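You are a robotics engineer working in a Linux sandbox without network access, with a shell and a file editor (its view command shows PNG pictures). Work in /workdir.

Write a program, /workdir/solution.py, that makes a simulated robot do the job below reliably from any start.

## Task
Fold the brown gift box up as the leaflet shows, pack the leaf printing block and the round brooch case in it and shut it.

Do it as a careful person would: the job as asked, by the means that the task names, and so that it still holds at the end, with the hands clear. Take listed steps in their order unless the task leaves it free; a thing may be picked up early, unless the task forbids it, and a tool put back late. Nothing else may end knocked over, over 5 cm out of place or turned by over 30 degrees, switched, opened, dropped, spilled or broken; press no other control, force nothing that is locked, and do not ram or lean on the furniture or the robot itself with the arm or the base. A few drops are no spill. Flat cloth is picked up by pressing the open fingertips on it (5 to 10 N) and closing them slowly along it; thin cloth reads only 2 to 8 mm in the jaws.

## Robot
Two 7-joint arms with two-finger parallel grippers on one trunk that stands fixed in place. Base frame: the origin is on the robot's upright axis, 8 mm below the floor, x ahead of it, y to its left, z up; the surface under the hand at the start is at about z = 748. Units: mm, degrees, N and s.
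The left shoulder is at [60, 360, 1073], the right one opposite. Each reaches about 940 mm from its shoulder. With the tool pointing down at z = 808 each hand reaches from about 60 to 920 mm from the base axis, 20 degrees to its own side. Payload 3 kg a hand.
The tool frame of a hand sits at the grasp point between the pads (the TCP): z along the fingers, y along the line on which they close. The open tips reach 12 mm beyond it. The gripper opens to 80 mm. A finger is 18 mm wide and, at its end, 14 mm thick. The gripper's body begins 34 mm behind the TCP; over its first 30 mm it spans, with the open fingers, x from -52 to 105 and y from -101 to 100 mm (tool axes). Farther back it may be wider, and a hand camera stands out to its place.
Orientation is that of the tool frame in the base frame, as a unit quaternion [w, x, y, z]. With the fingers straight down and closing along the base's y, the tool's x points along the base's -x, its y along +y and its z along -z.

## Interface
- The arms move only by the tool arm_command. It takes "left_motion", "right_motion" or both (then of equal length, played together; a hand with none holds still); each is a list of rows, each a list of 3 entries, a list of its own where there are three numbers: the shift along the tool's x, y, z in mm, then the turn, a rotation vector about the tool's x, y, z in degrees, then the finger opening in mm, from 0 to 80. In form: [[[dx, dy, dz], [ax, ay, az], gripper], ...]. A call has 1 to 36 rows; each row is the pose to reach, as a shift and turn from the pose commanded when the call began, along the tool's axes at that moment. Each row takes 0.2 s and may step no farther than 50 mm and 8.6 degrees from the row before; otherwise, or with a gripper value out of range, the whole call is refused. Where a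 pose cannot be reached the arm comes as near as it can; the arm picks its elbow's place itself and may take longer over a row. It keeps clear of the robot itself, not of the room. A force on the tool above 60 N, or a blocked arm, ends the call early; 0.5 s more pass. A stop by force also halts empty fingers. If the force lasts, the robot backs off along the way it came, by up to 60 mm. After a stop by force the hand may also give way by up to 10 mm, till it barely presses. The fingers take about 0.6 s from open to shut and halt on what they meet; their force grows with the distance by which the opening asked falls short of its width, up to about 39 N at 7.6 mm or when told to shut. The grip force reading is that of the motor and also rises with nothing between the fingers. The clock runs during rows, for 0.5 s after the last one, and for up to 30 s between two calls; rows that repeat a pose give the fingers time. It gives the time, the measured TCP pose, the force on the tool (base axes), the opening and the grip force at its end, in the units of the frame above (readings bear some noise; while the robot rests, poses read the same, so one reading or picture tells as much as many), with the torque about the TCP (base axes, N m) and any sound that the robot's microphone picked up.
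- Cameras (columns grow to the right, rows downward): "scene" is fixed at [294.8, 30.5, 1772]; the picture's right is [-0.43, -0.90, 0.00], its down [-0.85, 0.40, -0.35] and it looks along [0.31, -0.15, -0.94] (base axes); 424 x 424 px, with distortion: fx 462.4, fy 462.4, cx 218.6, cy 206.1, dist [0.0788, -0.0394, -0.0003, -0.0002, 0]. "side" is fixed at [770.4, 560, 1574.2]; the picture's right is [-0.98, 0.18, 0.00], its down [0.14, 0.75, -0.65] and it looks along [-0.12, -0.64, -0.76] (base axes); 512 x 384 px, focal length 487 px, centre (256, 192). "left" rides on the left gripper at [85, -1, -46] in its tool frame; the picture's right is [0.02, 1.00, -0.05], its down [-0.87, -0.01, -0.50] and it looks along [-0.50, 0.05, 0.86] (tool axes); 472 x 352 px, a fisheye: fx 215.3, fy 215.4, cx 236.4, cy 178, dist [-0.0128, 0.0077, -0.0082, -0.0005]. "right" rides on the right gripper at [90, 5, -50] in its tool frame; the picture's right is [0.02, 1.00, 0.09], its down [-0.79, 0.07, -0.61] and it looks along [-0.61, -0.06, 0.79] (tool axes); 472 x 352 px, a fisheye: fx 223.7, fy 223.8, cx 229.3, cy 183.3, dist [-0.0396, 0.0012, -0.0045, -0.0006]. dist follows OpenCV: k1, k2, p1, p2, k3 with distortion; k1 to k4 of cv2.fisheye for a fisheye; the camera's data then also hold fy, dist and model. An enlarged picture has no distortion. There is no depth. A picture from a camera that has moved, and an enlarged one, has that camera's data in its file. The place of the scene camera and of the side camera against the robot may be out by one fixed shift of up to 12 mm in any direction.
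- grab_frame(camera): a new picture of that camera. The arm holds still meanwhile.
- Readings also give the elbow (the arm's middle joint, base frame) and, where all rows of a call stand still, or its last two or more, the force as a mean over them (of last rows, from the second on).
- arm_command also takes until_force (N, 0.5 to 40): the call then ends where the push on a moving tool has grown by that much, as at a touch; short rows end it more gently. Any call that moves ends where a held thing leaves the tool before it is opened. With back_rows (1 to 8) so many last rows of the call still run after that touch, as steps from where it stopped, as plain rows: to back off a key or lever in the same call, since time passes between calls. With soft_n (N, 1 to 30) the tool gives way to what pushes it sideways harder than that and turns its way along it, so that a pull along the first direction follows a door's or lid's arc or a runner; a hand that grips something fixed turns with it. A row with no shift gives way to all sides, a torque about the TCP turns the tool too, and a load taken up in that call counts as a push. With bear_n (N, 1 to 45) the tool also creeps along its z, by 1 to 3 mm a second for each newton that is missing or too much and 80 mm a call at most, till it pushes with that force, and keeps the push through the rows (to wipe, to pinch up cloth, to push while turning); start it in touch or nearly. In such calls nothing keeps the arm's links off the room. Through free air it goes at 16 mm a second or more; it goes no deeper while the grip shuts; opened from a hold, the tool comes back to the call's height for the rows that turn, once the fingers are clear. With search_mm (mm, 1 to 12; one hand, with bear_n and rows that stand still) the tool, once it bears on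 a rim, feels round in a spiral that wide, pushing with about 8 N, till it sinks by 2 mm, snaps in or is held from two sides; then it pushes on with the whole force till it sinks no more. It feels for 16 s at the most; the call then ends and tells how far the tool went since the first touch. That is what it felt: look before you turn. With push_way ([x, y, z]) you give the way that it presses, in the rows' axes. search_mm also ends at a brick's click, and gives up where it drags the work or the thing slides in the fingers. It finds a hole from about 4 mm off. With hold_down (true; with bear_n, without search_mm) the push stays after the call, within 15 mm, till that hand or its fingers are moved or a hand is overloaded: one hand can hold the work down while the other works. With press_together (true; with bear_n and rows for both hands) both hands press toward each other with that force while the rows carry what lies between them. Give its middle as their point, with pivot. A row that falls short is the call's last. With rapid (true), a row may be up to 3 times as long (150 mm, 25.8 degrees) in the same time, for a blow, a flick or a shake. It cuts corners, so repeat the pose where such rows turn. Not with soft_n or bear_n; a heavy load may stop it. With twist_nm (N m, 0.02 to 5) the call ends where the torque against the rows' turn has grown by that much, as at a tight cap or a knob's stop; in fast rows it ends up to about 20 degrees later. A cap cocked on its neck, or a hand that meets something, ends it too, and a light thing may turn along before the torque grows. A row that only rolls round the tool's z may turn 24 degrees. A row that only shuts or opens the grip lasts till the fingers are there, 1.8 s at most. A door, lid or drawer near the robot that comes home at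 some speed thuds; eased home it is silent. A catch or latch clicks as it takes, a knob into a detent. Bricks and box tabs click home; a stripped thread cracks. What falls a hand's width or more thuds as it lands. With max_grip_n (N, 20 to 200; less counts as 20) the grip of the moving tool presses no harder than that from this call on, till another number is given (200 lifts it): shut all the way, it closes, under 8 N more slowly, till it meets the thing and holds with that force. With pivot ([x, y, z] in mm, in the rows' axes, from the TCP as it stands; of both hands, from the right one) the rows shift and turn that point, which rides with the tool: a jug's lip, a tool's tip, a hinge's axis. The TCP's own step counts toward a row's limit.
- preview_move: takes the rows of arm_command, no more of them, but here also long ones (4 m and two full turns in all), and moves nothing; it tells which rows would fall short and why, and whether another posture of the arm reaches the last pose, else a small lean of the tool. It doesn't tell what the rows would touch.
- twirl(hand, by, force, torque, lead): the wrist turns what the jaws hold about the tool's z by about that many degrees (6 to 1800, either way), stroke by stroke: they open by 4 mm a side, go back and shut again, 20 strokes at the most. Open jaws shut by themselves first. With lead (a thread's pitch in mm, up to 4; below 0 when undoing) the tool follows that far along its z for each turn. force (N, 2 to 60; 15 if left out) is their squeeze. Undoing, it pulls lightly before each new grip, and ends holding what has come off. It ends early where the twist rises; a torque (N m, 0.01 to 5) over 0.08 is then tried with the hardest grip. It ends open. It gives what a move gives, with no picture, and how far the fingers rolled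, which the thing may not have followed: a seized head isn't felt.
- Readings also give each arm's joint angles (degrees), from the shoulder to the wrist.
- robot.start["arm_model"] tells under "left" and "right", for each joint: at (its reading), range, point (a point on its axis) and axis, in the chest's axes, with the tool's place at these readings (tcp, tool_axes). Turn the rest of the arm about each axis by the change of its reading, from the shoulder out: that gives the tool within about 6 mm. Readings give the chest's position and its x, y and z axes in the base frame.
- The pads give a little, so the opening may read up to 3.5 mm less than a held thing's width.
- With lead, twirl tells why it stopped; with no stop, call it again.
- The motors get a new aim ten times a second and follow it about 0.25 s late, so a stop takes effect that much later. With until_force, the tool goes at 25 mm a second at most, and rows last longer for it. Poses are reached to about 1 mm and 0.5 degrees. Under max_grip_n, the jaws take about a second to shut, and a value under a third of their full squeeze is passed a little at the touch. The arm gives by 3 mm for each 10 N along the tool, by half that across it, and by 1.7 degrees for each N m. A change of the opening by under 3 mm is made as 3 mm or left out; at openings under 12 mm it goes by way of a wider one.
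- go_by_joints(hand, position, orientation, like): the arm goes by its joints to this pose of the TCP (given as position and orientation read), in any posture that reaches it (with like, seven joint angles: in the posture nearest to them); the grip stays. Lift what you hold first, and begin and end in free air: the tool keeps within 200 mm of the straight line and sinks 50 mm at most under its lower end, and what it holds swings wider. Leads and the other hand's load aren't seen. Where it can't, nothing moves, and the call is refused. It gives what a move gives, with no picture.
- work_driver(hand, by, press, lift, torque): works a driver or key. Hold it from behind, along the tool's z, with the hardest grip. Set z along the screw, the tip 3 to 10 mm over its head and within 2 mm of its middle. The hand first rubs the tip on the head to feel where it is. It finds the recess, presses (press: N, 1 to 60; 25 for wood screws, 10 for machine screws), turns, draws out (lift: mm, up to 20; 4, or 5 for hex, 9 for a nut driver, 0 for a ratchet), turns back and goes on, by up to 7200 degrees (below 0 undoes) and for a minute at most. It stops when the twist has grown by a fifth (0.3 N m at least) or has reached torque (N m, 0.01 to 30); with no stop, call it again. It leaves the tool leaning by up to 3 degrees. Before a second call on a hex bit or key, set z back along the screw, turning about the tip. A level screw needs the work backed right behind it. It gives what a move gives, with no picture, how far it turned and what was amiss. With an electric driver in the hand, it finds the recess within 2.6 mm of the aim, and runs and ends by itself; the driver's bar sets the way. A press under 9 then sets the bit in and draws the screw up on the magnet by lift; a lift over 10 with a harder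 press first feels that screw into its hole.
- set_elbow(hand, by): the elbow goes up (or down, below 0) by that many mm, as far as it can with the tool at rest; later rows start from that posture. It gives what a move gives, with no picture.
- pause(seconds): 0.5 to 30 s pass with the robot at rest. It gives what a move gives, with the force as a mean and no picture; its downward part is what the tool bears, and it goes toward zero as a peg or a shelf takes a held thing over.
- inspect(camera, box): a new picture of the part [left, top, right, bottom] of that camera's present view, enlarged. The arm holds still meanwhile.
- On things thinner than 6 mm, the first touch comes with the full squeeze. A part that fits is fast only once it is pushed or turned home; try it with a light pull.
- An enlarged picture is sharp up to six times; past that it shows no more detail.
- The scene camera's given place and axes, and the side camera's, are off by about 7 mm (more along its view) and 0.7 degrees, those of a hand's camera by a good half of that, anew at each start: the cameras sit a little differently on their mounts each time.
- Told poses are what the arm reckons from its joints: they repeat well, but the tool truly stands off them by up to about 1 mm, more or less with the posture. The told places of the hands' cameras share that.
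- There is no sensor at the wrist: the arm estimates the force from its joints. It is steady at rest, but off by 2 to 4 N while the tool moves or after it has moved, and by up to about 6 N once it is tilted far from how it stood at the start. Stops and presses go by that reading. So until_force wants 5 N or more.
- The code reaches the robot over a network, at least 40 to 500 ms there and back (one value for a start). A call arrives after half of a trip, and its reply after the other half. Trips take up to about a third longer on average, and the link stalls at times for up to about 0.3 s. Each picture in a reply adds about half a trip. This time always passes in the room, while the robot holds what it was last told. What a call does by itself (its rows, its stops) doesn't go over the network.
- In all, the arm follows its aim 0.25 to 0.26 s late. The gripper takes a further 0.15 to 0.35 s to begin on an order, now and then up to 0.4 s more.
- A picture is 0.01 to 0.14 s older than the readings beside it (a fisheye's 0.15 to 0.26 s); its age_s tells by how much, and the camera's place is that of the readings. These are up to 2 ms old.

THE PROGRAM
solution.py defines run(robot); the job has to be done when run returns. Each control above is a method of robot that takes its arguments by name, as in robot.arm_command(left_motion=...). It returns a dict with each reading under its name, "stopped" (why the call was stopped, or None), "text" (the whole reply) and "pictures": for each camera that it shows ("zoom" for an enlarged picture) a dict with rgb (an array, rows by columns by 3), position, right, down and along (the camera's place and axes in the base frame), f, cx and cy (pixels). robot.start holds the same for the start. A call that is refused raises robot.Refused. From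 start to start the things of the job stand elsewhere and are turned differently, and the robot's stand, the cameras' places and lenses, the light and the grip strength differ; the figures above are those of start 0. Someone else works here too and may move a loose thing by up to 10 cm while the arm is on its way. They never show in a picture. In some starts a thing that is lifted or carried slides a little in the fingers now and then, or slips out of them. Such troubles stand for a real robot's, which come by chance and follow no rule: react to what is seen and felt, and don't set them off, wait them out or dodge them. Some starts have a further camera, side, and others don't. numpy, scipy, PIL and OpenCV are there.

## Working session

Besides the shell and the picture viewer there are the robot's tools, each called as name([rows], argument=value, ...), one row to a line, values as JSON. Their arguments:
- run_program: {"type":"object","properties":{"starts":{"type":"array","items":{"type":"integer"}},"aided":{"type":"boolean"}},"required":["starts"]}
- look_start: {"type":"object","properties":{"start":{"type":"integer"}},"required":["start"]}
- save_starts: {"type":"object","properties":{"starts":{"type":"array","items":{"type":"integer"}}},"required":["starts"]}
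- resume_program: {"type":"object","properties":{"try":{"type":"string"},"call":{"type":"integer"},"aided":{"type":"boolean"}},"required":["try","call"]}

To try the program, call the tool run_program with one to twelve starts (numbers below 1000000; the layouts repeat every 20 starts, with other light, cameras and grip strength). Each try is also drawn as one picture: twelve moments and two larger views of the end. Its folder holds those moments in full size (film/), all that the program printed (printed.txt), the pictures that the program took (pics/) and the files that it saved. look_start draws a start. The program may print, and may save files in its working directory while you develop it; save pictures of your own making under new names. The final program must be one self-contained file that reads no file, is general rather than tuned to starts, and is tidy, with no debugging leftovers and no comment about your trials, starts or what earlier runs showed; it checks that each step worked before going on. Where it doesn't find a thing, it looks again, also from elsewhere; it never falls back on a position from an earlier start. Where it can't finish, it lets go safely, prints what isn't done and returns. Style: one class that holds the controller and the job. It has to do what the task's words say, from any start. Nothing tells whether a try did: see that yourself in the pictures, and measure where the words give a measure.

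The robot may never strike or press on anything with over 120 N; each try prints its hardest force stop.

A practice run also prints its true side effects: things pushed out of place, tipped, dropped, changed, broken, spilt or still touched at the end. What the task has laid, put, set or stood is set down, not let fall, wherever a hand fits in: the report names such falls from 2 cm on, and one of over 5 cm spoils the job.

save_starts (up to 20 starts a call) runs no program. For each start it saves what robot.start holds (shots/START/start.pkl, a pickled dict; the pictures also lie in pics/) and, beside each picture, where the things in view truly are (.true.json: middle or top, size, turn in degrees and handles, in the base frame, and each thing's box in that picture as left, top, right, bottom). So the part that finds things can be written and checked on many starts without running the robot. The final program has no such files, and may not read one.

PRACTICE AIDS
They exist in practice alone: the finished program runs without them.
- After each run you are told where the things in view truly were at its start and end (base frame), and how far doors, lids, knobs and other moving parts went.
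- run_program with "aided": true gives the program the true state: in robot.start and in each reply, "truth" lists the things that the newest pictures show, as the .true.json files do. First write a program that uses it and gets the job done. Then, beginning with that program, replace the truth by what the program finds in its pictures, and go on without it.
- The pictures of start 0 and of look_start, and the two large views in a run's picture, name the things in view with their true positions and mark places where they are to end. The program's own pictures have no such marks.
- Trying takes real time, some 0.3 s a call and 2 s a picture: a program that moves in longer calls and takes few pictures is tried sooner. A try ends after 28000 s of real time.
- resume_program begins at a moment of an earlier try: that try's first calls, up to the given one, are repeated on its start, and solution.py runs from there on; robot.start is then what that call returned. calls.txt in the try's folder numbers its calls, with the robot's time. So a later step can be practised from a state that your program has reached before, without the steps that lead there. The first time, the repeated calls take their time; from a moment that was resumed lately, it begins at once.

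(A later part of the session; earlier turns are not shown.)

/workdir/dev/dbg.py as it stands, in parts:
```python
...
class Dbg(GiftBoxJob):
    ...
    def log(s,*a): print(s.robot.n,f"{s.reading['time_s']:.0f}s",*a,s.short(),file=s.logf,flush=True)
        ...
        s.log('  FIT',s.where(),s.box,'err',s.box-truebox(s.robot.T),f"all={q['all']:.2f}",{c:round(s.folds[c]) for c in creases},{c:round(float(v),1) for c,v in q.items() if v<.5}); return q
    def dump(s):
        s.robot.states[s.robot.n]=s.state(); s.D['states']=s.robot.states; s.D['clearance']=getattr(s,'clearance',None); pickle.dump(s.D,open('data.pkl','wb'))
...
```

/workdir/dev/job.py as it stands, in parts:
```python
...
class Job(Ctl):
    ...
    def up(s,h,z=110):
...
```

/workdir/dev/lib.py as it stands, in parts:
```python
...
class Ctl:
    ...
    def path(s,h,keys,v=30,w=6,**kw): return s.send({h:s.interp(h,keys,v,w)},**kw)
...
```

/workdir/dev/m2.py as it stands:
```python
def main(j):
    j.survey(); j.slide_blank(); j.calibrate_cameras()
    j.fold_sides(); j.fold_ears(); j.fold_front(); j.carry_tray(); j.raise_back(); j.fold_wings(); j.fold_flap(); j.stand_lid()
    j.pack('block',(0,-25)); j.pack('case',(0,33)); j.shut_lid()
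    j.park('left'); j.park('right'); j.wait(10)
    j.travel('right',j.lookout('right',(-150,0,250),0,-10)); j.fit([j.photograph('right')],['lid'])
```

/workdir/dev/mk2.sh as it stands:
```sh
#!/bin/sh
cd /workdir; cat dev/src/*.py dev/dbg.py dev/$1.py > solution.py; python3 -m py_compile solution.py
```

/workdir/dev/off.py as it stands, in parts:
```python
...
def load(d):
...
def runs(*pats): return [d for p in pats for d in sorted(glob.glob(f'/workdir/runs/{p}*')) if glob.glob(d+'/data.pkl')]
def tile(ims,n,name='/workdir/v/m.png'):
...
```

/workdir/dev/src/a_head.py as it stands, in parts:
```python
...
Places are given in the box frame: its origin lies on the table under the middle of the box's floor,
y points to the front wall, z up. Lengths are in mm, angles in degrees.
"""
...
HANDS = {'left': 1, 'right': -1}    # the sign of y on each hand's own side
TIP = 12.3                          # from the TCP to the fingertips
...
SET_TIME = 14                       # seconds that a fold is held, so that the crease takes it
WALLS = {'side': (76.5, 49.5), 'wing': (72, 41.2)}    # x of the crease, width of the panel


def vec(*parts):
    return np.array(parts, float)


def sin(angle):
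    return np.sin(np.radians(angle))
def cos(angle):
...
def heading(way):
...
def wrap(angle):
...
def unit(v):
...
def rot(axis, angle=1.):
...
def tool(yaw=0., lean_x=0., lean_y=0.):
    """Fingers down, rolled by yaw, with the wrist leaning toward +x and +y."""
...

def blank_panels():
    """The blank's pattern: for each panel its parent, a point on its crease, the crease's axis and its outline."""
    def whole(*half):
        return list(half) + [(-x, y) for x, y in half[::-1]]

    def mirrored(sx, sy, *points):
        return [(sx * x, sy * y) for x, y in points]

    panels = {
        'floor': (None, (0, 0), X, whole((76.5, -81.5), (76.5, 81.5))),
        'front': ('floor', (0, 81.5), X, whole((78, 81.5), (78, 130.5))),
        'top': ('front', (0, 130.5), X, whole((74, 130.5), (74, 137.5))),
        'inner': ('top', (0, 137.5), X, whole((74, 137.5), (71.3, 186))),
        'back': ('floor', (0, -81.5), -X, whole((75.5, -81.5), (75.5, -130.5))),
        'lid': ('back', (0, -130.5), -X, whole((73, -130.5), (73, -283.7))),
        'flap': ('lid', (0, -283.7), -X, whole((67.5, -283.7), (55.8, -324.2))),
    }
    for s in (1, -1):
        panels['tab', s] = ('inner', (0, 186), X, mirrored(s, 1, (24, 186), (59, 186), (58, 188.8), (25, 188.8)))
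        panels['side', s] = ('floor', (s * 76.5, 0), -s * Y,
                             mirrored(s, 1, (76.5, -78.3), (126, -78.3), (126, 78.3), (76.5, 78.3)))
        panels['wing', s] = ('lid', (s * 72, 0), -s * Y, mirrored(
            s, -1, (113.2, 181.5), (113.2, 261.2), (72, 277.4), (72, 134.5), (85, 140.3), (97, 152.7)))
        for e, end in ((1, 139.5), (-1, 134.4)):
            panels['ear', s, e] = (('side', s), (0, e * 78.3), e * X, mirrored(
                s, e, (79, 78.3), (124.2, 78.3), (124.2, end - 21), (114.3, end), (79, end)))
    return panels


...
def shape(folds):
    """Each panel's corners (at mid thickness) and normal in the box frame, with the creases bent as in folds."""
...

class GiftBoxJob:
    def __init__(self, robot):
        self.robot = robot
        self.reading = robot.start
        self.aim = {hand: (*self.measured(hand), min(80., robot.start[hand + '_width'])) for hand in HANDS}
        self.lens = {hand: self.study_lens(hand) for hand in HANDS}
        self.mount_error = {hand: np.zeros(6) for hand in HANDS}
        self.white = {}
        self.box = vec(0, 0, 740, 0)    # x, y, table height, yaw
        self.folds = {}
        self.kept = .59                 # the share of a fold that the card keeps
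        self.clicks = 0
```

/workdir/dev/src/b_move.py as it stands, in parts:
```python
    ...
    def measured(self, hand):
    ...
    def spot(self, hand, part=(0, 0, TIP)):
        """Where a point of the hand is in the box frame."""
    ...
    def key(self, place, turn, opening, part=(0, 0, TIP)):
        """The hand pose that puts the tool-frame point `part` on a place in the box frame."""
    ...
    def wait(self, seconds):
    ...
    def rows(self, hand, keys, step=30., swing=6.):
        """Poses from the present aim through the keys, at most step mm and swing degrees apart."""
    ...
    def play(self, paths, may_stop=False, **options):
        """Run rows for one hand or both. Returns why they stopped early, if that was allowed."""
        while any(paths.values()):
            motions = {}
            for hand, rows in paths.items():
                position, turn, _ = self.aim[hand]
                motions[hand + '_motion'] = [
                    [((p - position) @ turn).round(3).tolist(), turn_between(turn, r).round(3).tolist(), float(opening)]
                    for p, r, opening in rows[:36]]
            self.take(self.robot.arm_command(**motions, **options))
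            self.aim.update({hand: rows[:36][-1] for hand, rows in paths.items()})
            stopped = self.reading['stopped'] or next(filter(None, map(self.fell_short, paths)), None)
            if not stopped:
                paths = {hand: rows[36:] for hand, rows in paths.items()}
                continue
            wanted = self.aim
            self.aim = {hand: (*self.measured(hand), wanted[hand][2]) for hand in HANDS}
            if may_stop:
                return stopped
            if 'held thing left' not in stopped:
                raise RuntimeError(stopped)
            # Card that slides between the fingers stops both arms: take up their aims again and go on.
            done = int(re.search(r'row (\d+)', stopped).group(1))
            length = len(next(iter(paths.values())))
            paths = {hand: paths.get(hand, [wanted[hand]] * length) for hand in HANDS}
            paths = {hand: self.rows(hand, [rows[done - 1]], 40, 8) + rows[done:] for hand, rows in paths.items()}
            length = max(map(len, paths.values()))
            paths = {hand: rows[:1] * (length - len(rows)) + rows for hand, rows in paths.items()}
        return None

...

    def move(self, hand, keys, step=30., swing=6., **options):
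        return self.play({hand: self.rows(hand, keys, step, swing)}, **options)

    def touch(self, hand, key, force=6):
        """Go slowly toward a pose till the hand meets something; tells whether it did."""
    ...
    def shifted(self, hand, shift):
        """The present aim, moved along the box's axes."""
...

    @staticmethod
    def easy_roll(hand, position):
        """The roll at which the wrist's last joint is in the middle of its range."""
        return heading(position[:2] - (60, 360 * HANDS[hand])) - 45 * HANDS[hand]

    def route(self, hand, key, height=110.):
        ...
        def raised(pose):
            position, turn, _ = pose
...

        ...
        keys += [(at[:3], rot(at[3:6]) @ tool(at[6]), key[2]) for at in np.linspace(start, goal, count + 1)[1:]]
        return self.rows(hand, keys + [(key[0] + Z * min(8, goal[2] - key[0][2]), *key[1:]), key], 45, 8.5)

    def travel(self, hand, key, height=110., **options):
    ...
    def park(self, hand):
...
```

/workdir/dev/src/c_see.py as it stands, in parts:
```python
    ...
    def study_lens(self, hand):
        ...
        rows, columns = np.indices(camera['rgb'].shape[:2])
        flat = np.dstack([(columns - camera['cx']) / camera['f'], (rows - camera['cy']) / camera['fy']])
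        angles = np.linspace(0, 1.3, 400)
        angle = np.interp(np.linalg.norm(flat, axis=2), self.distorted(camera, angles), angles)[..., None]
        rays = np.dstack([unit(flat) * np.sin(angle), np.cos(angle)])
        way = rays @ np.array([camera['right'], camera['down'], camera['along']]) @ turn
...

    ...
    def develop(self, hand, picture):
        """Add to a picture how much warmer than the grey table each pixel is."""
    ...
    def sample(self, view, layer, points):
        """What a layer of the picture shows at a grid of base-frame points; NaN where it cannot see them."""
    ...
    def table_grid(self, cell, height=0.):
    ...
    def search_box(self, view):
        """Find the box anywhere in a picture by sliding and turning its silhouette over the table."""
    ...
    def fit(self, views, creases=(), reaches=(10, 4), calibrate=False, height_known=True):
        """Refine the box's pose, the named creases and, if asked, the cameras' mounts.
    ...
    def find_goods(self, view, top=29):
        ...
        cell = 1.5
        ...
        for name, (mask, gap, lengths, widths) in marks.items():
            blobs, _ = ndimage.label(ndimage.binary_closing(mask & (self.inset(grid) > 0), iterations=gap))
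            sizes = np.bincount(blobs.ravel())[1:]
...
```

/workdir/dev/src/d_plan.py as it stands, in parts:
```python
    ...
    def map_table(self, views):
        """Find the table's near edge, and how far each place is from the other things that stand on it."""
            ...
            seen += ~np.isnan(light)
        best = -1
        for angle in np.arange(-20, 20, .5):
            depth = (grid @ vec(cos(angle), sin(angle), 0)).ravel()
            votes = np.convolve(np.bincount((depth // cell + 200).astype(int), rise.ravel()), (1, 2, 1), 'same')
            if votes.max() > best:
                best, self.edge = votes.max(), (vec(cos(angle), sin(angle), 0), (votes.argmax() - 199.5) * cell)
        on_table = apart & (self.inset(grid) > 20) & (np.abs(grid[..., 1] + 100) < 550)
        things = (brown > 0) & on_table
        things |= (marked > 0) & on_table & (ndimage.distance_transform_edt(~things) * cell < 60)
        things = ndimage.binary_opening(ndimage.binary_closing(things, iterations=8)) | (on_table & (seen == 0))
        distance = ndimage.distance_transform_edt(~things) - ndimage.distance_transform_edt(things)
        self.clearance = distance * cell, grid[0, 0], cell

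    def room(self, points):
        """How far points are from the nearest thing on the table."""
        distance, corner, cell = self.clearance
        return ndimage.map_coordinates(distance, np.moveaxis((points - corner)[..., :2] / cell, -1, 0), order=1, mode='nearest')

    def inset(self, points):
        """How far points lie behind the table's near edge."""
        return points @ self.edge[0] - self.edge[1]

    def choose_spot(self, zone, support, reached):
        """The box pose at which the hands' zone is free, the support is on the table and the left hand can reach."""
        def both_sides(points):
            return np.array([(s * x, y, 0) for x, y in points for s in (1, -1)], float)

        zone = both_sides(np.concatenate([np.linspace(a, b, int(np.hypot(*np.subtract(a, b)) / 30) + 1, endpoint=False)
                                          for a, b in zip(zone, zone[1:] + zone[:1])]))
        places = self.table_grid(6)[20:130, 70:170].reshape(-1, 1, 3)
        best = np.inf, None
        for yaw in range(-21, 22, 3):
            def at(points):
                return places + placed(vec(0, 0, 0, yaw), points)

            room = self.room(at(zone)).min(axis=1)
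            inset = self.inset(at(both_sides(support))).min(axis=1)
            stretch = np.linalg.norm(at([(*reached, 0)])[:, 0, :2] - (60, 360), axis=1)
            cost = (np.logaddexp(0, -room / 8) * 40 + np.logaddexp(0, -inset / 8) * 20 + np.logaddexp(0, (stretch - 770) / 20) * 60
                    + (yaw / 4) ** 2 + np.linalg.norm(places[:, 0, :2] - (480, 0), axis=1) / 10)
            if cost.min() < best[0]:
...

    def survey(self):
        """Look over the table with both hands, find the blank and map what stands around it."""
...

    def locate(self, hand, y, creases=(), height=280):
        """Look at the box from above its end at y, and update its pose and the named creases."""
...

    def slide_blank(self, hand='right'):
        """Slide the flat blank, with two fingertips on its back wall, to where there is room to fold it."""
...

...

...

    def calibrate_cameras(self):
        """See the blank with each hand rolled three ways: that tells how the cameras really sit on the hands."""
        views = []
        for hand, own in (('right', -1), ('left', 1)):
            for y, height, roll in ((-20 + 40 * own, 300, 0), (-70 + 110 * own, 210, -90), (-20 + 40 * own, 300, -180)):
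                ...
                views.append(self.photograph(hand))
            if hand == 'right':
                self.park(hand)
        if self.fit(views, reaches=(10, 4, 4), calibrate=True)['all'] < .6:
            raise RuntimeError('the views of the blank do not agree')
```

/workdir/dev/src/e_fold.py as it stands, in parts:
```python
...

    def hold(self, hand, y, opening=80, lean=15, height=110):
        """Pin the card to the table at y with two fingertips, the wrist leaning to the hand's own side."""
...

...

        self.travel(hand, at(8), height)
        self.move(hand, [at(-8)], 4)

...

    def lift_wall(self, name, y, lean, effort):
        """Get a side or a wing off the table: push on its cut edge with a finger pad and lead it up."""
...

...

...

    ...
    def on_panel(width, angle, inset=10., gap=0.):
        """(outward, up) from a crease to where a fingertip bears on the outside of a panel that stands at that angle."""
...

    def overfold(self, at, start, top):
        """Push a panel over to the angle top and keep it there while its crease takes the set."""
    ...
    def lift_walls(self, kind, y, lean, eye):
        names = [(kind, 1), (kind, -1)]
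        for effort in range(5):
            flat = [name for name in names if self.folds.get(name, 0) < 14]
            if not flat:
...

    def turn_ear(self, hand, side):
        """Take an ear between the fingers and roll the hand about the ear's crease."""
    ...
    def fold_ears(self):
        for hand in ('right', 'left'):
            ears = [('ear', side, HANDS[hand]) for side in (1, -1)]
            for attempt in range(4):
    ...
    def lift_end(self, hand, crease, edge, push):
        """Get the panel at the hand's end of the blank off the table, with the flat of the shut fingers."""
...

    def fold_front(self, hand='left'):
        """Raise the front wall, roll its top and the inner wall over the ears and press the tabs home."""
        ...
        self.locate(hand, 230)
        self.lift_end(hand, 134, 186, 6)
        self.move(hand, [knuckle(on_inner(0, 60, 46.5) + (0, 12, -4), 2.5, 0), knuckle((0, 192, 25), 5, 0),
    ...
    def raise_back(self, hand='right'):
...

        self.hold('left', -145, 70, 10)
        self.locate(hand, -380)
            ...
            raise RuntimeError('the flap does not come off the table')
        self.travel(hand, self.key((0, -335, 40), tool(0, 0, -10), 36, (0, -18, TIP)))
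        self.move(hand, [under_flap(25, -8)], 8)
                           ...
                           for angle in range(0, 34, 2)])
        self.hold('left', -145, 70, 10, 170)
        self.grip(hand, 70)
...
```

View /workdir/v/m.png

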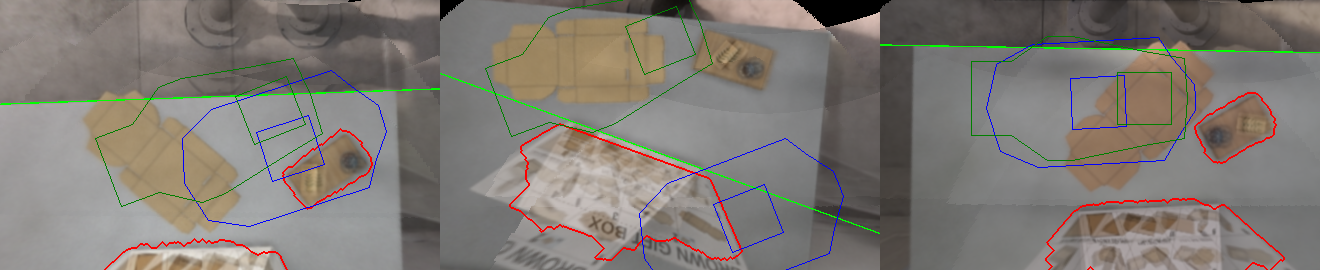

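```bash
cd /workdir && cp -r dev/src dev/src_v1 && python3 - <<'E'
import re
p='dev/src/a_head.py'; s=open(p).read()
s=s.replace('''WALLS = {'side': (76.5, 49.5), 'wing': (72, 41.2)}    # x of the crease, width of the panel
''','''WALLS = {'side': (76.5, 49.5), 'wing': (72, 41.2)}    # x of the crease, width of the panel
SHOULDER = {'left': 60 + 360j, 'right': 60 - 360j}

# What a stage needs around the box: half the outline of the zone that the hands sweep, a place that must be
# on the table, the left hand's farthest place and the right hand's nearest.
TRAY_STAGE = (290j, 40 + 290j, 120 + 230j, 185 + 190j, 185 - 190j, 130 - 300j, -335j), -138 - 45j, 65j, -100 - 120j
LID_STAGE = (130j, 120 + 120j, 140, 185 - 215j, 185 - 290j, 110 - 400j, 110 - 520j, -520j), -125 - 255j, -145j, -95 - 320j
''')
s=s.replace('''y points to the front wall, z up. Lengths are in mm, angles in degrees.''','''y points to the front wall, z up. Lengths are in mm, angles in degrees; places on the table's map are x + iy.''')
s=s.replace('''def blank_panels():''','''def flat(points):
    return points[..., 0] + 1j * points[..., 1]


def blank_panels():''')
s=s.replace('''class GiftBoxJob:''','''def steady_pushes():
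    """Arcs along which the flat blank follows two fingertips that push on one of its edges.

    Each is (the place on the edge, the way into the card, the opening, the blank's shifts, its turns).
    """
    middle, gyration = -62j, 150
    edges = [(-324.2j, 1j, 70), (188.8j, -1j, 70)]
    edges += [(s * x + 1j * y, -s, opening) for s in (1, -1) for x, y, opening in ((125, -55, 80), (125, 55, 80), (113.2, -221, 40))]
    for (place, way, opening), slant, offset in itertools.product(edges, (-.25, 0, .25), (-.33, .001, .33)):
        force = way * np.exp(1j * slant)
        bend = (np.conj(place + 1j * way * offset * opening - middle) * force).imag / gyration ** 2
        for length in (12, 25, 45, 70, 100, 140, 190):
            turns = np.exp(1j * bend * np.linspace(0, length, 4))
            yield place, way, opening, middle * (1 - turns) + force * (turns - 1) / (1j * bend), turns


class GiftBoxJob:''')
open(p,'w').write(s)

p='dev/src/c_see.py'; s=open(p).read()
s=s.replace("flat = np.dstack([(columns","plane = np.dstack([(columns").replace("np.linalg.norm(flat, axis=2)","np.linalg.norm(plane, axis=2)").replace("unit(flat)","unit(plane)")
s=s.replace("self.inset(grid) > 0","self.inset(flat(grid)) > 0")
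open(p,'w').write(s)

p='dev/src/d_plan.py'; s=open(p).read()
a=s.index("        best = -1\n"); b=s.index("    def survey(self):")
s=s[:a]+'''        best = -1
        for inward in np.exp(1j * np.radians(np.arange(-20, 20, .5))):
            depth, under_box = (flat(grid) / inward).real.ravel(), (flat(self.box) / inward).real
            votes = np.bincount((depth // cell + 200).astype(int), rise.ravel() * (depth < under_box - 30))
            votes = np.convolve(votes, (1, 2, 1), 'same')
            if votes.max() > best:
                best, self.edge = votes.max(), (inward, (votes.argmax() - 199.5) * cell)
        on_table = apart & (self.inset(flat(grid)) > 20) & (np.abs(grid[..., 1] + 100) < 550)
        things = (brown > 0) & on_table
        things |= (marked > 0) & on_table & (ndimage.distance_transform_edt(~things) * cell < 60)
        things = ndimage.binary_opening(ndimage.binary_closing(things, iterations=8)) | (on_table & (seen == 0))
        distance = ndimage.distance_transform_edt(~things) - ndimage.distance_transform_edt(things)
        self.clearance = distance * cell, flat(grid[0, 0]), cell

    def room(self, places):
        """How far places are from the nearest thing on the table."""
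        distance, corner, cell = self.clearance
        cells = (places - corner) / cell
        return ndimage.map_coordinates(distance, (cells.real, cells.imag), order=0, mode='nearest')

    def inset(self, places):
        """How far places lie behind the table's near edge."""
        return (places / self.edge[0]).real - self.edge[1]

    def spot_cost(self, stage, places, turns):
        """How badly each of these poses of the box suits a stage."""
        def lack(margin, softness):
            return np.logaddexp(0, -margin / softness) * softness

        outline, support, farthest, nearest = stage
        zone = np.concatenate([np.linspace(a, b, int(abs(a - b) / 35) + 1, endpoint=False) for a, b in zip(outline, outline[1:])])
        zone = np.r_[zone, .4 * zone[::2].real + 1j * zone[::2].imag]
        zone = np.r_[zone, -zone.conj()]
        return (5 * lack(self.room(places[:, None] + turns[:, None] * zone).min(axis=1), 8)
                + 2.5 * lack(self.inset(places + turns * support), 8)
                + 3 * lack(770 - abs(places + turns * farthest - SHOULDER['left']), 20)
                + 4 * lack(abs(places + turns * nearest - SHOULDER['right']) - 255, 12)
                + (np.angle(turns, True) / 4) ** 2 + (np.angle(turns, True) / 14) ** 6 + abs(places - 480) / 10)

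    def choose_spot(self, stage):
        """The pose of the box that suits a stage best."""
        places = flat(self.table_grid(7)[28:100, 65:145]).ravel()
        yaws = np.arange(-21, 22, 3)
        costs = [self.spot_cost(stage, places, np.full(len(places), np.exp(1j * np.radians(yaw)))) for yaw in yaws]
        yaw, place = np.unravel_index(np.argmin(costs), np.shape(costs))
        return vec(places[place].real, places[place].imag, self.box[2], yaws[yaw])

    def plan_push(self, goal):
        """The first of up to four pushes that take the blank to a good spot; None if it lies well as it is."""
        def lack(margin):
            return np.maximum(0, -margin).reshape(*margin.shape[:2], -1).max(axis=2)

        pushes = list(steady_pushes())
        edge, way, opening, shifts, swings = map(np.array, zip(*pushes))
        outline = np.array([58 + 189j, 72 + 184j, 114 + 139j, 125 + 118j, 126 + 40j, 126 - 40j, 124 - 120j,
                            113 - 182j, 113 - 261j, 56 - 324j, -324j, 187j])
        outline = np.r_[outline, -outline[:-2].conj()]
        hand = (edge - 19 * way)[:, None, None]
        fingers = hand + way[:, None, None] * (-9 + 1j * vec(-1, 1) * (opening[:, None, None] / 2 + 14))
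        body = hand + way[:, None, None] * (-20 + 1j * vec(-100, 100))
        place, turn = np.array([flat(self.box)]), np.exp(1j * np.radians(self.box[3:]))
        spent, first = np.zeros(1), None
        best = self.spot_cost(TRAY_STAGE, place, turn)[0], None
        for _ in range(4):
            places, turns = place[:, None, None] + turn[:, None, None] * shifts, turn[:, None, None] * swings

            def at(points):
                return places[..., None] + turns[..., None] * points

            stretch = abs(at(hand) - SHOULDER['right'])
            spent = (spent[:, None] + 6 + abs(shifts[:, -1]) / 30 + 6 * lack(self.room(at(outline)[:, :, 1:]) - 12)
                     + 40 * lack(self.room(at(fingers)) - 6) + 2 * lack(self.room(at(body)) + 15)
                     + 30 * lack(np.minimum(stretch - 235, 800 - stretch))
                     + 2 * lack(self.inset(at(np.array([-62j, -230j, 130j]))) - (90, 30, 20))).ravel()
            place, turn = places[..., -1].ravel(), turns[..., -1].ravel()
            first = np.arange(len(pushes)) if first is None else np.repeat(first, len(pushes))
            yaw = np.angle(turn, True)
            order = np.argsort(spent + .3 * abs(place - flat(goal)) + abs(yaw - goal[3]))[:3000]
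            totals = spent[order] + self.spot_cost(TRAY_STAGE, place[order], turn[order])
            if totals.min() < best[0]:
                best = totals.min(), pushes[first[order[totals.argmin()]]]
            _, distinct = np.unique(np.c_[place.real // 25, place.imag // 25, yaw // 8][order], axis=0, return_index=True)
            place, turn, spent, first = (a[order[np.sort(distinct)[:50]]] for a in (place, turn, spent, first))
        return best[1]

'''+s[b:]
a=s.index("    def slide_blank("); b=s.index("    def calibrate_cameras(")
s=s[:a]+'''    def feel_table(self, hand='right'):
        """Touch the blank's floor: that gives the table's height."""
        def at(z):
            return self.key((0, 0, z), tool(90), 80)

        self.travel(hand, at(30), 150)
        if not self.touch(hand, at(-25)):
            raise RuntimeError('the table is not where it seemed')
        self.box[2] += self.spot(hand)[2] - 3
        self.move(hand, [at(-1.5)], 3)
        self.box[2] += self.spot(hand)[2] - 3

    def push_blank(self, hand='right'):
        """Push the flat blank by its edges to where there is room to fold it."""
        goal = self.choose_spot(TRAY_STAGE)
        for _ in range(12):
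            self.locate(hand, -250, height=330)
            push = self.plan_push(goal)
            if push is None:
                return
            edge, way, opening, shifts, turns = push
            middle = self.easy_roll(hand, self.box) - 40 - self.box[3]
            roll = middle + wrap(2 * (np.angle(way, True) - middle)) / 2

            def at(shift, turn, gap, z=.7):
                place = shift + turn * (edge - (9 + gap) * way)
                return self.key((place.real, place.imag, z), tool(roll + np.angle(turn, True)), opening)

            centre = shifts[-1] / (1 - turns[-1])
            self.travel(hand, at(0, 1, 9, 3))
            self.move(hand, [at(0, 1, 9)] * 2 + [at(centre * (1 - turn), turn, 0) for turn in turns[-1] ** np.linspace(0, 1, 9)],
                      8, 4, may_stop=True)
            self.move(hand, [at(shifts[-1], turns[-1], 4, 2)])
        raise RuntimeError('the blank does not go to a free place')

'''+s[b:]
open(p,'w').write(s)

p='dev/src/b_move.py'; s=open(p).read()
s=s.replace('''        return heading(position[:2] - (60, 360 * HANDS[hand])) - 45 * HANDS[hand]
''','''        return np.angle(flat(position) - SHOULDER[hand], True) - 45 * HANDS[hand]

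    def eased(self, hand, key):
        """A pose, leant about its TCP as far as it takes to keep the wrist from crowding the shoulder."""
        position, turn, opening = key
        wrist = position - 210 * turn[:, 2]
        out = flat(wrist) - SHOULDER[hand]
        lack = 72 + np.sqrt(max(0, 200 ** 2 - (wrist[2] - self.box[2] - 337) ** 2)) - abs(out)
        return position, rot(unit(vec(-out.imag, out.real, 0)), np.degrees(max(lack, 0) / 200)) @ turn, opening
''')
s=s.replace('''        return self.rows(hand, keys + [(key[0] + Z * min(8, goal[2] - key[0][2]), *key[1:]), key], 45, 8.5)
''','''        rows = self.rows(hand, keys + [(key[0] + Z * min(8, goal[2] - key[0][2]), *key[1:]), key], 45, 8.5)
        return self.rows(hand, [self.eased(hand, row) for row in rows], 46, 8.55)
''')
open(p,'w').write(s)
E
cat > dev/t2.py <<'E'
exec(open('/workdir/dev/off.py').read())
warnings.simplefilter('ignore')
def px(G,z): z=(np.asarray(z)-flat(G[0,0]))/3; return np.round(np.c_[z.imag,z.real]).astype('i4')
def onb(pose,z): return flat(pose)+np.exp(1j*np.radians(pose[3]))*np.asarray(z)
def draw(j,vs,extra=(),path=()):
    G=j.table_grid(3); im=np.nanmean([j.sample(v,'colour',G) for v in vs],axis=0); im=np.nan_to_num(im)[:,:,::-1].clip(0,255).astype('u1').copy()
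    im[np.abs(j.room(flat(G)))<3.5]=(0,0,255); im[np.abs(j.inset(flat(G)))<2]=(0,255,0)
    for pose,col,z in extra:
        cv2.polylines(im,[px(G,onb(pose,flat(shape({})['floor'][0])))],True,col)
        cv2.polylines(im,[px(G,onb(pose,q)) for q in (np.array(z[0]),-np.conj(z[0]))],False,col)
    for pose,(e,w,o,sh,tu) in path:
        q=px(G,onb(pose,sh+tu*(e-9*w))); cv2.polylines(im,[q],False,(255,0,255),2); cv2.circle(im,tuple(map(int,q[0])),3,(255,0,255))
        cv2.polylines(im,[px(G,onb(pose,sh[-1]+tu[-1]*np.array([60+189j,125+130j,115-260j,56-324j,-56-324j,-115-260j,-125+130j,-60+189j])))],True,(0,255,255))
    return im[20:280,30:470]
ims=[]
for d in runs(*sys.argv[1:]):
    D,j=load(d); vs=[j.develop(w['hand'],w['pic']) for w in D['views'][:4]]
    j.search_box(vs[1]); j.fit(vs,reaches=(16,8,4),height_known=False,calibrate=True); j.map_table(vs); t=time.time()
    a=j.choose_spot(TRAY_STAGE); b=j.choose_spot(LID_STAGE); path=[]
    cost=lambda st,p: round(j.spot_cost(st,np.array([flat(p)]),np.exp(1j*np.radians(p[3:])))[0])
    while len(path)<9 and (p:=j.plan_push(a)) is not None:
        path.append((j.box.copy(),p)); z=onb(j.box,p[3][-1]); j.box=vec(z.real,z.imag,j.box[2],j.box[3]+np.angle(p[4][-1],True))
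    print(d[-8:],a.round()[[0,1,3]],cost(TRAY_STAGE,a),'got',j.box.round()[[0,1,3]],cost(TRAY_STAGE,j.box),len(path),'lid',b.round()[[0,1,3]],cost(LID_STAGE,b),f'{time.time()-t:.0f}s')
    ims.append(draw(j,vs,[(j.box,(255,0,0),TRAY_STAGE),(b,(0,128,0),LID_STAGE)],path))
tile(ims,min(4,len(ims)))
E
python3 dev/t2.py 033
```

```text
_start26 [ 618. -214.   12.] 64 got [ 614. -214.    9.] 64 2 lid [534. -18.  18.] 46 1s
_start33 [ 345. -396.   12.] 89 got [ 350. -396.   12.] 91 1 lid [ 331. -193.    6.] 79 1s
_start35 [ 499. -158.    3.] 18 got [ 508. -183.    5.] 20 3 lid [492. -18.   0.] 4 1s
```

View /workdir/v/m.png

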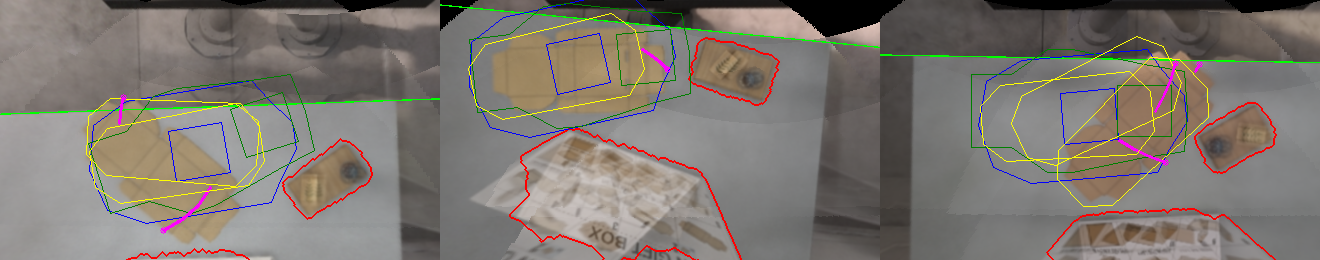

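```bash
cd /workdir && grep -h -i -o '.\{0,90\}other arm.\{0,90\}' runs/*/log.txt runs/*/printed.txt runs/*/calls.txt | sed 's/[0-9]\+/N/g' | sort | uniq -c | sort -rn | head -6; grep -h -i -o '.\{0,60\}reach.\{0,120\}' runs/*/log.txt runs/*/printed.txt runs/*/calls.txt | sed 's/[0-9]\+/N/g' | sort | uniq -c | sort -rn | head -6; cat dev/m5.py | head -20; head -5 runs/035_start35/calls.txt | cut -c1-200; sed -n 1,200p dev/job.py | grep -n 'def ' 
```

```text
     48 hand out of reach, approached as far as the arm can: row N (row N: the arm would meet the other arm; short by N.N mm and N.N degrees)
      2 nd out of reach, approached as far as the arm can: row N (row N: the arm would meet the other arm; short by N.N mm and N.N degrees)
     32   >> N left hand out of reach, approached as far as the arm can: row N (row N: the arm would meet the other arm; short by N.N mm and N.N degrees)
      2 RuntimeError: the right arm cannot reach its place
      2 EXC N RuntimeError('the right arm cannot reach its place')
      2 !! N left None [ -N.N   N.N -N.N] N.N left hand out of reach, approached as far as the arm can: row N (row N: the arm would meet the other arm; short by N.N mm and N.N degrees)
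      1 r[-N.N -N.  N. ] F[-N.  N. -N.] wN.N right hand out of reach, approached as far as the arm can: row N (row N: joint N, N at its end (N is at the shoulder); short by N.N mm and N.N
      1 ne [-N.N  N.N  N.N] N.N left hand out of reach, approached as far as the arm can: row N (row N: the arm would meet the other arm; short by N.N mm and N.N degrees)
def main(j):
    j.box=vec(480,-200,745,0)
    j.travel_both({'left':j.key((0,150,150),tool(-90,0,15),80),'right':j.key((0,-150,150),tool(90,0,-15),80)},150)
    def pv(keys):
        m={}
        for h,ks in keys.items():
            p,R,_=j.aim[h]; m[h+'_motion']=[[((k[0]-p)@R).tolist(),turn_between(R,k[1]).tolist(),80.] for k in ks]
        return j.robot.preview_move(**m)['text']
    def brief(t):
        if 'short by' not in t: return 'ok'
        return ('ARM' if 'other arm' in t else 'self' if 'meet' in t else 'lim')+re.findall(r'short by ([\d.]+)',t)[-1]
    j.box=vec(0,0,745,0); first=True
    for nm,R in (('thin15',tool(90,0,-15)),('vert',tool(90)),('vert0',tool(0))):
        for z in (0,30,70,110,200,260):
            o=[]
            for r in (200,):
                t=pv({'right':[j.key((460,-360,z),R,80),j.key((60+r,-360,z),R,80)]}); o.append(brief(t))
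                if first: j.log('REP',t[:400].replace('\n','|')); first=False
            j.log('REP min',nm,z,o)
    for bx,by in ((425,-320),(430,-130),(620,-240),(520,-200)):
1 2.5 s arm_command
2 3.7 s pause
3 3.9 s grab_frame
4 5.2 s pause
5 5.4 s grab_frame
4:def tool(yaw,lx=0,ly=0): return rot(Y,lx)@rot(X,-ly)@rot(Z,yaw)@DOWN
6:    def __init__(s,robot,z0=None,resume=None):
13:    def look(s):
21:    def B(s,*p): return s.o+s.Rb@A(*p)
22:    def key(s,P,R,g,q=(0,0,TIP)): return (s.B(*(np.asarray(P,float)-R@A(*q))),s.Rb@R,g)
23:    def log(s,t,h=None):
25:    def short(s):
34:    def up(s,h,z=110):
36:    def travel(s,h,key,z=110,v=45):
38:        def split(R,p):
48:    def park(s,h): s.travel(h,s.key((0,OWN[h]*330,150),tool(-90*OWN[h],0,15*OWN[h]),s.g[h]))
49:    def hold(s,h,y,x=0,g=80,lean=15,press=12,z=110):
52:    def lift_side(s,h,side,y,H=76.5,L=49.5,lean=15):
54:        def K(a,pre,dz=0):
60:    def over_side(s,h,side,y,a0=24,top=136,hold=14,H=76.5,L=49.5,d=11,lean=15):
62:        def K(a,pre=0):
70:    def roll_margin(s,h,p,yaw):
73:    def ear(s,h,side,top=150,hold=6):
76:        def K(a,g,out=0):
83:    def wait(s,t): s.note(s.robot.pause(seconds=t)); s.n+=1; s.save()
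84:    def save(s):
86:    def send(s,*a,**k):
88:    def lift_end(s,h,hinge,edge,top=60,pre=4.5,grow=1/55,step=4):
90:        def K(a,pre,dz=0):
95:    def front(s,h='left'):
97:        def inner(th,dr,d): return A(0,81.5,1.5)+49*D(th)+7*D((th+dr)/2)+d*D(dr)+1.5*N(dr)
98:        def KA(P,L,g,outer=True): return s.key(P,tool(0,0,L),g,(0,-g/2-14*outer,TIP))
99:        def KB(P,L,g): return s.key(P,tool(0,0,L),g,(0,g/2,TIP))
114:    def over_flap(s,h='right',top=170,hold=14,L=40,d=9):
116:        def K(a,pre=0):
124:    def hold_top(s,h='left',lean=25,press=11,g=50):
127:    def back(s,h='right'):
131:        def K(a,pre): return s.key(H+40*D(a)+1.5*N(a)+A(0,pre,0)-10*D(90-a*.45),tool(0,0,-a*.45),36,(0,-18,TIP))
135:        def P(b):
145:    def carry(s,x,y,yaw,h='left'):
149:    def stand(s,h='right'):
151:        def K(bw,dr,d,L): return s.key(A(0,-81.5,1.5)+49*D(bw)+d*D(dr)+1.5*N(dr),tool(90,0,-L),60,(-9,0,TIP))
152:        def E(dr,r,t,L): return s.key(A(0,-81.5,1.5)+r*D(dr),tool(90,0,-L),60,(-9,0,TIP-t))
158:    def shut(s,h='right'):
159:        def KB(y,z,L,g=80): return s.key((0,y,z),tool(0,0,-L),g,(0,-g/2,TIP))
160:        def KL(y,z): return s.key((0,y,z),tool(-90,0,40),50,(-9,0,TIP))
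```

```bash
cd /workdir && python3 - <<'E'
p='dev/src/a_head.py'; s=open(p).read()
a=s.index("# What a stage needs"); b=s.index("def vec(")
s=s[:a]+'''# What a stage needs around the box: half the outline of the zone that the hands sweep, a place that must be
# on the table, the left wrist's farthest place and the right wrist's nearest.
TRAY_STAGE = ((290j, 40 + 290j, 110 + 225j, 145 + 150j, 178 + 75j, 178 - 60j, 145 - 150j, 125 - 265j, 65 - 335j, -335j),
              -138 - 45j, 100 + 27j, -85 - 119j)
LID_STAGE = ((130j, 110 + 125j, 120, 125 - 140j, 168 - 200j, 168 - 290j, 110 - 400j, 110 - 520j, -520j),
             -125 - 230j, -100j, -89 - 285j)


'''+s[b:]
open(p,'w').write(s)

p='dev/src/d_plan.py'; s=open(p).read()
s=s.replace("lack(770 - abs","lack(800 - abs").replace("SHOULDER['right']) - 255, 12)","SHOULDER['right']) - 240, 12)")
open(p,'w').write(s)
a=s.index("        for hand, own in (('right', -1), ('left', 1)):")
s=s.replace("for hand, own in (('right', -1), ('left', 1)):","for hand, own in (('right', -1), ('left', 1)):").replace('''            if hand == 'right':
                self.park(hand)
''','''            self.park(hand)
''')
open(p,'w').write(s)

p='dev/src/b_move.py'; s=open(p).read()
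a=s.index("            stopped = self.reading['stopped'] or next("); b=s.index("    def move(self")
s=s[:a]+'''            stopped, wanted = self.reading['stopped'], dict(self.aim)
            short = re.search(r'(left|right) hand out of reach.*?row (\\d+).*short by ([\\d.]+) mm', self.reading['text'])
            if stopped:
                self.aim = {hand: (*self.measured(hand), wanted[hand][2]) for hand in HANDS}
                if may_stop:
                    return stopped
                if 'held thing left' not in stopped:
                    raise RuntimeError(stopped)
                # Card that slides between the fingers stops both arms: take up their aims again and go on.
                done = int(re.search(r'row (\\d+)', stopped).group(1)) - 1
            elif short:
                self.aim.update({hand: (*self.measured(hand), wanted[hand][2]) for hand in paths})
                if float(short.group(3)) > 12:
                    raise RuntimeError(short.group(0))
                done = int(short.group(2))
            else:
                paths = {hand: rows[36:] for hand, rows in paths.items()}
                continue
            length = len(next(iter(paths.values())))
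            paths = {hand: paths.get(hand, [wanted[hand]] * length)[done:] for hand in (HANDS if stopped else paths)}
            paths = {hand: self.rows(hand, rows[:1], 40, 8) + rows[1:] for hand, rows in paths.items()}
            length = max(map(len, paths.values()))
            paths = {hand: rows[:1] * (length - len(rows)) + rows for hand, rows in paths.items()}
        return None

'''+s[b:]
open(p,'w').write(s)

p='dev/src/e_fold.py'; s=open(p).read()
s=s.replace("def hold(self, hand, y, opening=80, lean=15, height=110):","def hold(self, hand, y, lean=15, opening=80, height=110):").replace("self.move(hand, [at(-8)], 4)","self.move(hand, [at(-11)], 4)")
s=s.replace("self.hold('left', -145, 70, 10)","self.hold('left', -145, 10, 70)").replace("self.hold('left', -145, 70, 10, 170)","self.hold('left', -145, 10, 70, 170)")
a=s.index("    def lift_wall("); b=s.index("    @staticmethod\n    def on_panel")
s=s[:a]+'''    def lag(self, hand, way):
        """How far a hand stays behind its aim along a way (base axes); this grows with what it pushes against."""
        return (self.aim[hand][0] - self.measured(hand)[0]) @ unit(way)

    def lift_edge(self, hand, width, pad, effort):
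        """Get a panel off the table: push on its cut edge with a finger and lead it up. Tells whether it followed.

        pad(outward, up) is the hand pose that puts the finger's lower edge that far from the panel's crease.
        """
        def at(angle, push, dz=0.):
            return pad((width - push) * cos(angle) + .9 * sin(angle), 1.5 + (width - push) * sin(angle) - .9 * cos(angle) + dz)

        sink = -1.2 - effort / 2
        self.travel(hand, at(0, -7, 4))
        self.move(hand, [at(0, -7, sink), at(0, 5, sink)], 2.5)
        push = 5 + np.clip(1.4 * (3.7 + .7 * effort - self.lag(hand, at(0, 1)[0] - at(0, 0)[0])), -1, 6)
        self.move(hand, [at(0, push, sink)] * 2 + [at(angle, push + angle / 55) for angle in range(4, 61, 4)])
        return self.lag(hand, at(60, 1)[0] - at(60, 0)[0]) > 1.5

    def lift_wall(self, hand, name, y, effort):
        side, own = name[1], HANDS[hand]
        crease, width = WALLS[name[0]]

        def pad(out, z):
            return self.key((side * (crease + out), y, z), tool(-90 * own, 2.5 * side, 20 * own), 80, (9, 40 * side * own, TIP))

        self.lift_edge(hand, width, pad, effort)
        self.move(hand, [pad(.64 * width + 6, .77 * width + 7), pad(.77 * width + 12, .64 * width + 11)], 8)

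'''+s[b:]
a=s.index("    def overfold("); b=s.index("    def turn_ear(")
s=s[:a]+'''    def overfold(self, hand, at, start, top):
        """Push a panel over to the angle top and keep it there while its crease takes the set."""
        self.travel(hand, at(start, 12))
        self.move(hand, [at(angle) for angle in np.linspace(start, top, 18)])
        self.wait(SET_TIME)
        self.move(hand, [at(angle) for angle in np.linspace(top, .45 * top, 7)])

    def fold_wall(self, hand, name, y, top):
        side, own = name[1], HANDS[hand]
        crease, width = WALLS[name[0]]

        def at(angle, gap=0.):
            out, z = self.on_panel(width, angle, gap=gap)
            return self.key((side * (crease + out), y, z), tool(-90 * own, 0, 18 * own), 76, (9, 38 * side * own, TIP))

        self.overfold(hand, at, self.folds[name], top)
        self.folds[name] = top * self.kept

    def lift_walls(self, hand, kind, y, eye):
        names = [(kind, 1), (kind, -1)]
        for effort in range(5):
            lying = [name for name in names if self.folds.get(name, 0) < 14]
            if not lying:
                return
            for name in lying:
                self.lift_wall(hand, name, y, effort)
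                self.folds[name] = 15
            self.locate(hand, eye, names)
        raise RuntimeError(f'a {kind} does not come off the table')

    def set_walls(self, hand, kind, y, eye, wanted):
        """Overfold both sides or both wings till they rest at about the wanted angle."""
        names = [(kind, 1), (kind, -1)]
        for name in names:
            for _ in range(3):
                top = min(wanted / self.kept, 162)
                self.fold_wall(hand, name, y, top)
                self.locate(hand, eye, names)
                if self.folds[name] > .4 * top:
                    self.kept = self.folds[name] / top
                if self.folds[name] > wanted - 4:
                    break
            if self.folds[name] < wanted - 15:
                raise RuntimeError(f'a {kind} does not stay up')

    def fold_sides(self):
        self.hold('right', -62, 20)
        self.locate('left', 210)
        self.lift_walls('left', 'side', 5, 210)
        self.park('left')
        self.hold('right', -165)
        self.locate('left', 210, [('side', 1), ('side', -1)])
        self.set_walls('left', 'side', -30, 210, 86)

'''+s[b:]
s=s.replace("for hand in ('right', 'left'):\n            ears","for hand in HANDS:\n            ears")
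s=s.replace('''            if hand == 'right':
                self.hold('right', -170)
''','''            if hand == 'left':
                self.hold('left', 168)
                self.locate('right', -210, [('side', 1), ('side', -1)])
''')
s=s.replace("        self.park('left')\n        self.hold('right', -165)","        self.hold('right', -165)")
a=s.index("    def lift_end("); b=s.index("    def fold_front(")
s=s[:a]+'''    def lift_end(self, hand, crease, edge):
        """Get the panel at the hand's end of the blank off the table, with the flat of the shut fingers."""
        end = HANDS[hand]

        def pad(out, z):
            return self.key((0, crease + end * out, z), tool(), 0, (0, -14 * end, TIP))

        if not any(self.lift_edge(hand, abs(edge - crease), pad, effort) for effort in range(5)):
            raise RuntimeError('an end of the blank does not come off the table')

'''+s[b:]
s=s.replace("self.lift_end(hand, 134, 186, 6)","self.lift_end(hand, 134, 186)")
a=s.index("        for effort in range(5):\n            self.lift_end("); b=s.index("        self.travel(hand, self.key((0, -335, 40)")
s=s[:a]+'''        self.lift_end(hand, -283.7, -324.2)
        self.move(hand, [self.shifted(hand, (0, -10, 12))], 8)
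'''+s[b:]
open(p,'w').write(s)

p='dev/dbg.py'; s=open(p).read()
s=s.replace("    def dump(s):","    def lag(s,h,w):\n        v=super().lag(h,w); s.log('LAG',round(v,1)); return v\n    def dump(s):")
open(p,'w').write(s)
E
sed -i 's/j.slide_blank()/j.feel_table(); j.push_blank()/' dev/m2.py; dev/mk2.sh m2; sed -n 125,148p dev/job.py
```

```text
        R=tool(-90,0,lean)
        s.travel(h,s.key((0,83,57),R,g,(1,0,TIP))); s.path(h,[s.key((0,83,52-press),R,g,(1,0,TIP))],v=4); s.log('top',h)
    def back(s,h='right'):
        D=lambda a:A(0,-cosd(a),sind(a)); N=lambda a:D(a-90); H=A(0,-283.7,1.5)
        s.hold('left',-145,g=70,lean=10); s.look()
        s.lift_end(h,-283.7,-323.7,top=60,pre=3.5)
        def K(a,pre): return s.key(H+40*D(a)+1.5*N(a)+A(0,pre,0)-10*D(90-a*.45),tool(0,0,-a*.45),36,(0,-18,TIP))
        s.path(h,[(s.p[h]+s.Rb@A(0,-10,12),),s.key((0,-335,40),tool(0,0,-10),36,(0,-18,TIP)),K(25,-8)],v=8); s.log('rest',h)
        s.path(h,[K(a,2) for a in range(25,63,4)]); s.log('lifted',h)
        s.path(h,[s.key(H+22*D(62)+1.5*N(62),tool(0,0,-28),g,(0,-g/2,TIP)) for g in (36,28,20,12,3)]+[(None,None,0)]*3,v=4); s.log('pinch',h)
        def P(b):
            f=62+b*28/90
            return s.key(A(0,-81.5,1.5)+(202.2+b/60)*D(b)+22*D(f),tool(0,0,f-90),0)
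        s.hold_top()
        s.path(h,[P(b) for b in np.linspace(3,90,25)]); s.log('up',h)
        s.pic('side','a',[100,30,400,280])
        s.path(h,[P(b) for b in np.linspace(87,-.5,25)]); s.log('down',h)
        s.path('left',[s.key(A(0,-81.5,0)+rot(X,a)@A(0,166,52),tool(-90,0,25),80,(1,0,TIP)) for a in range(0,34,2)]); s.log('let')
        s.hold('left',-145,g=70,lean=10,z=170); s.log('held','left')
        s.path(h,[(None,None,70)]*3)
    def carry(s,x,y,yaw,h='left'):
        s.path(h,[s.key((0,78,25),tool(0),30)]+[(None,None,6)]*4)
        s.o[:2]=x,y; s.Rb=rot(Z,yaw)
        s.path(h,[s.key((0,78,26),tool(0),6)],v=15,w=4); s.path(h,[(None,None,40)]*3); s.log('carried',h)
```

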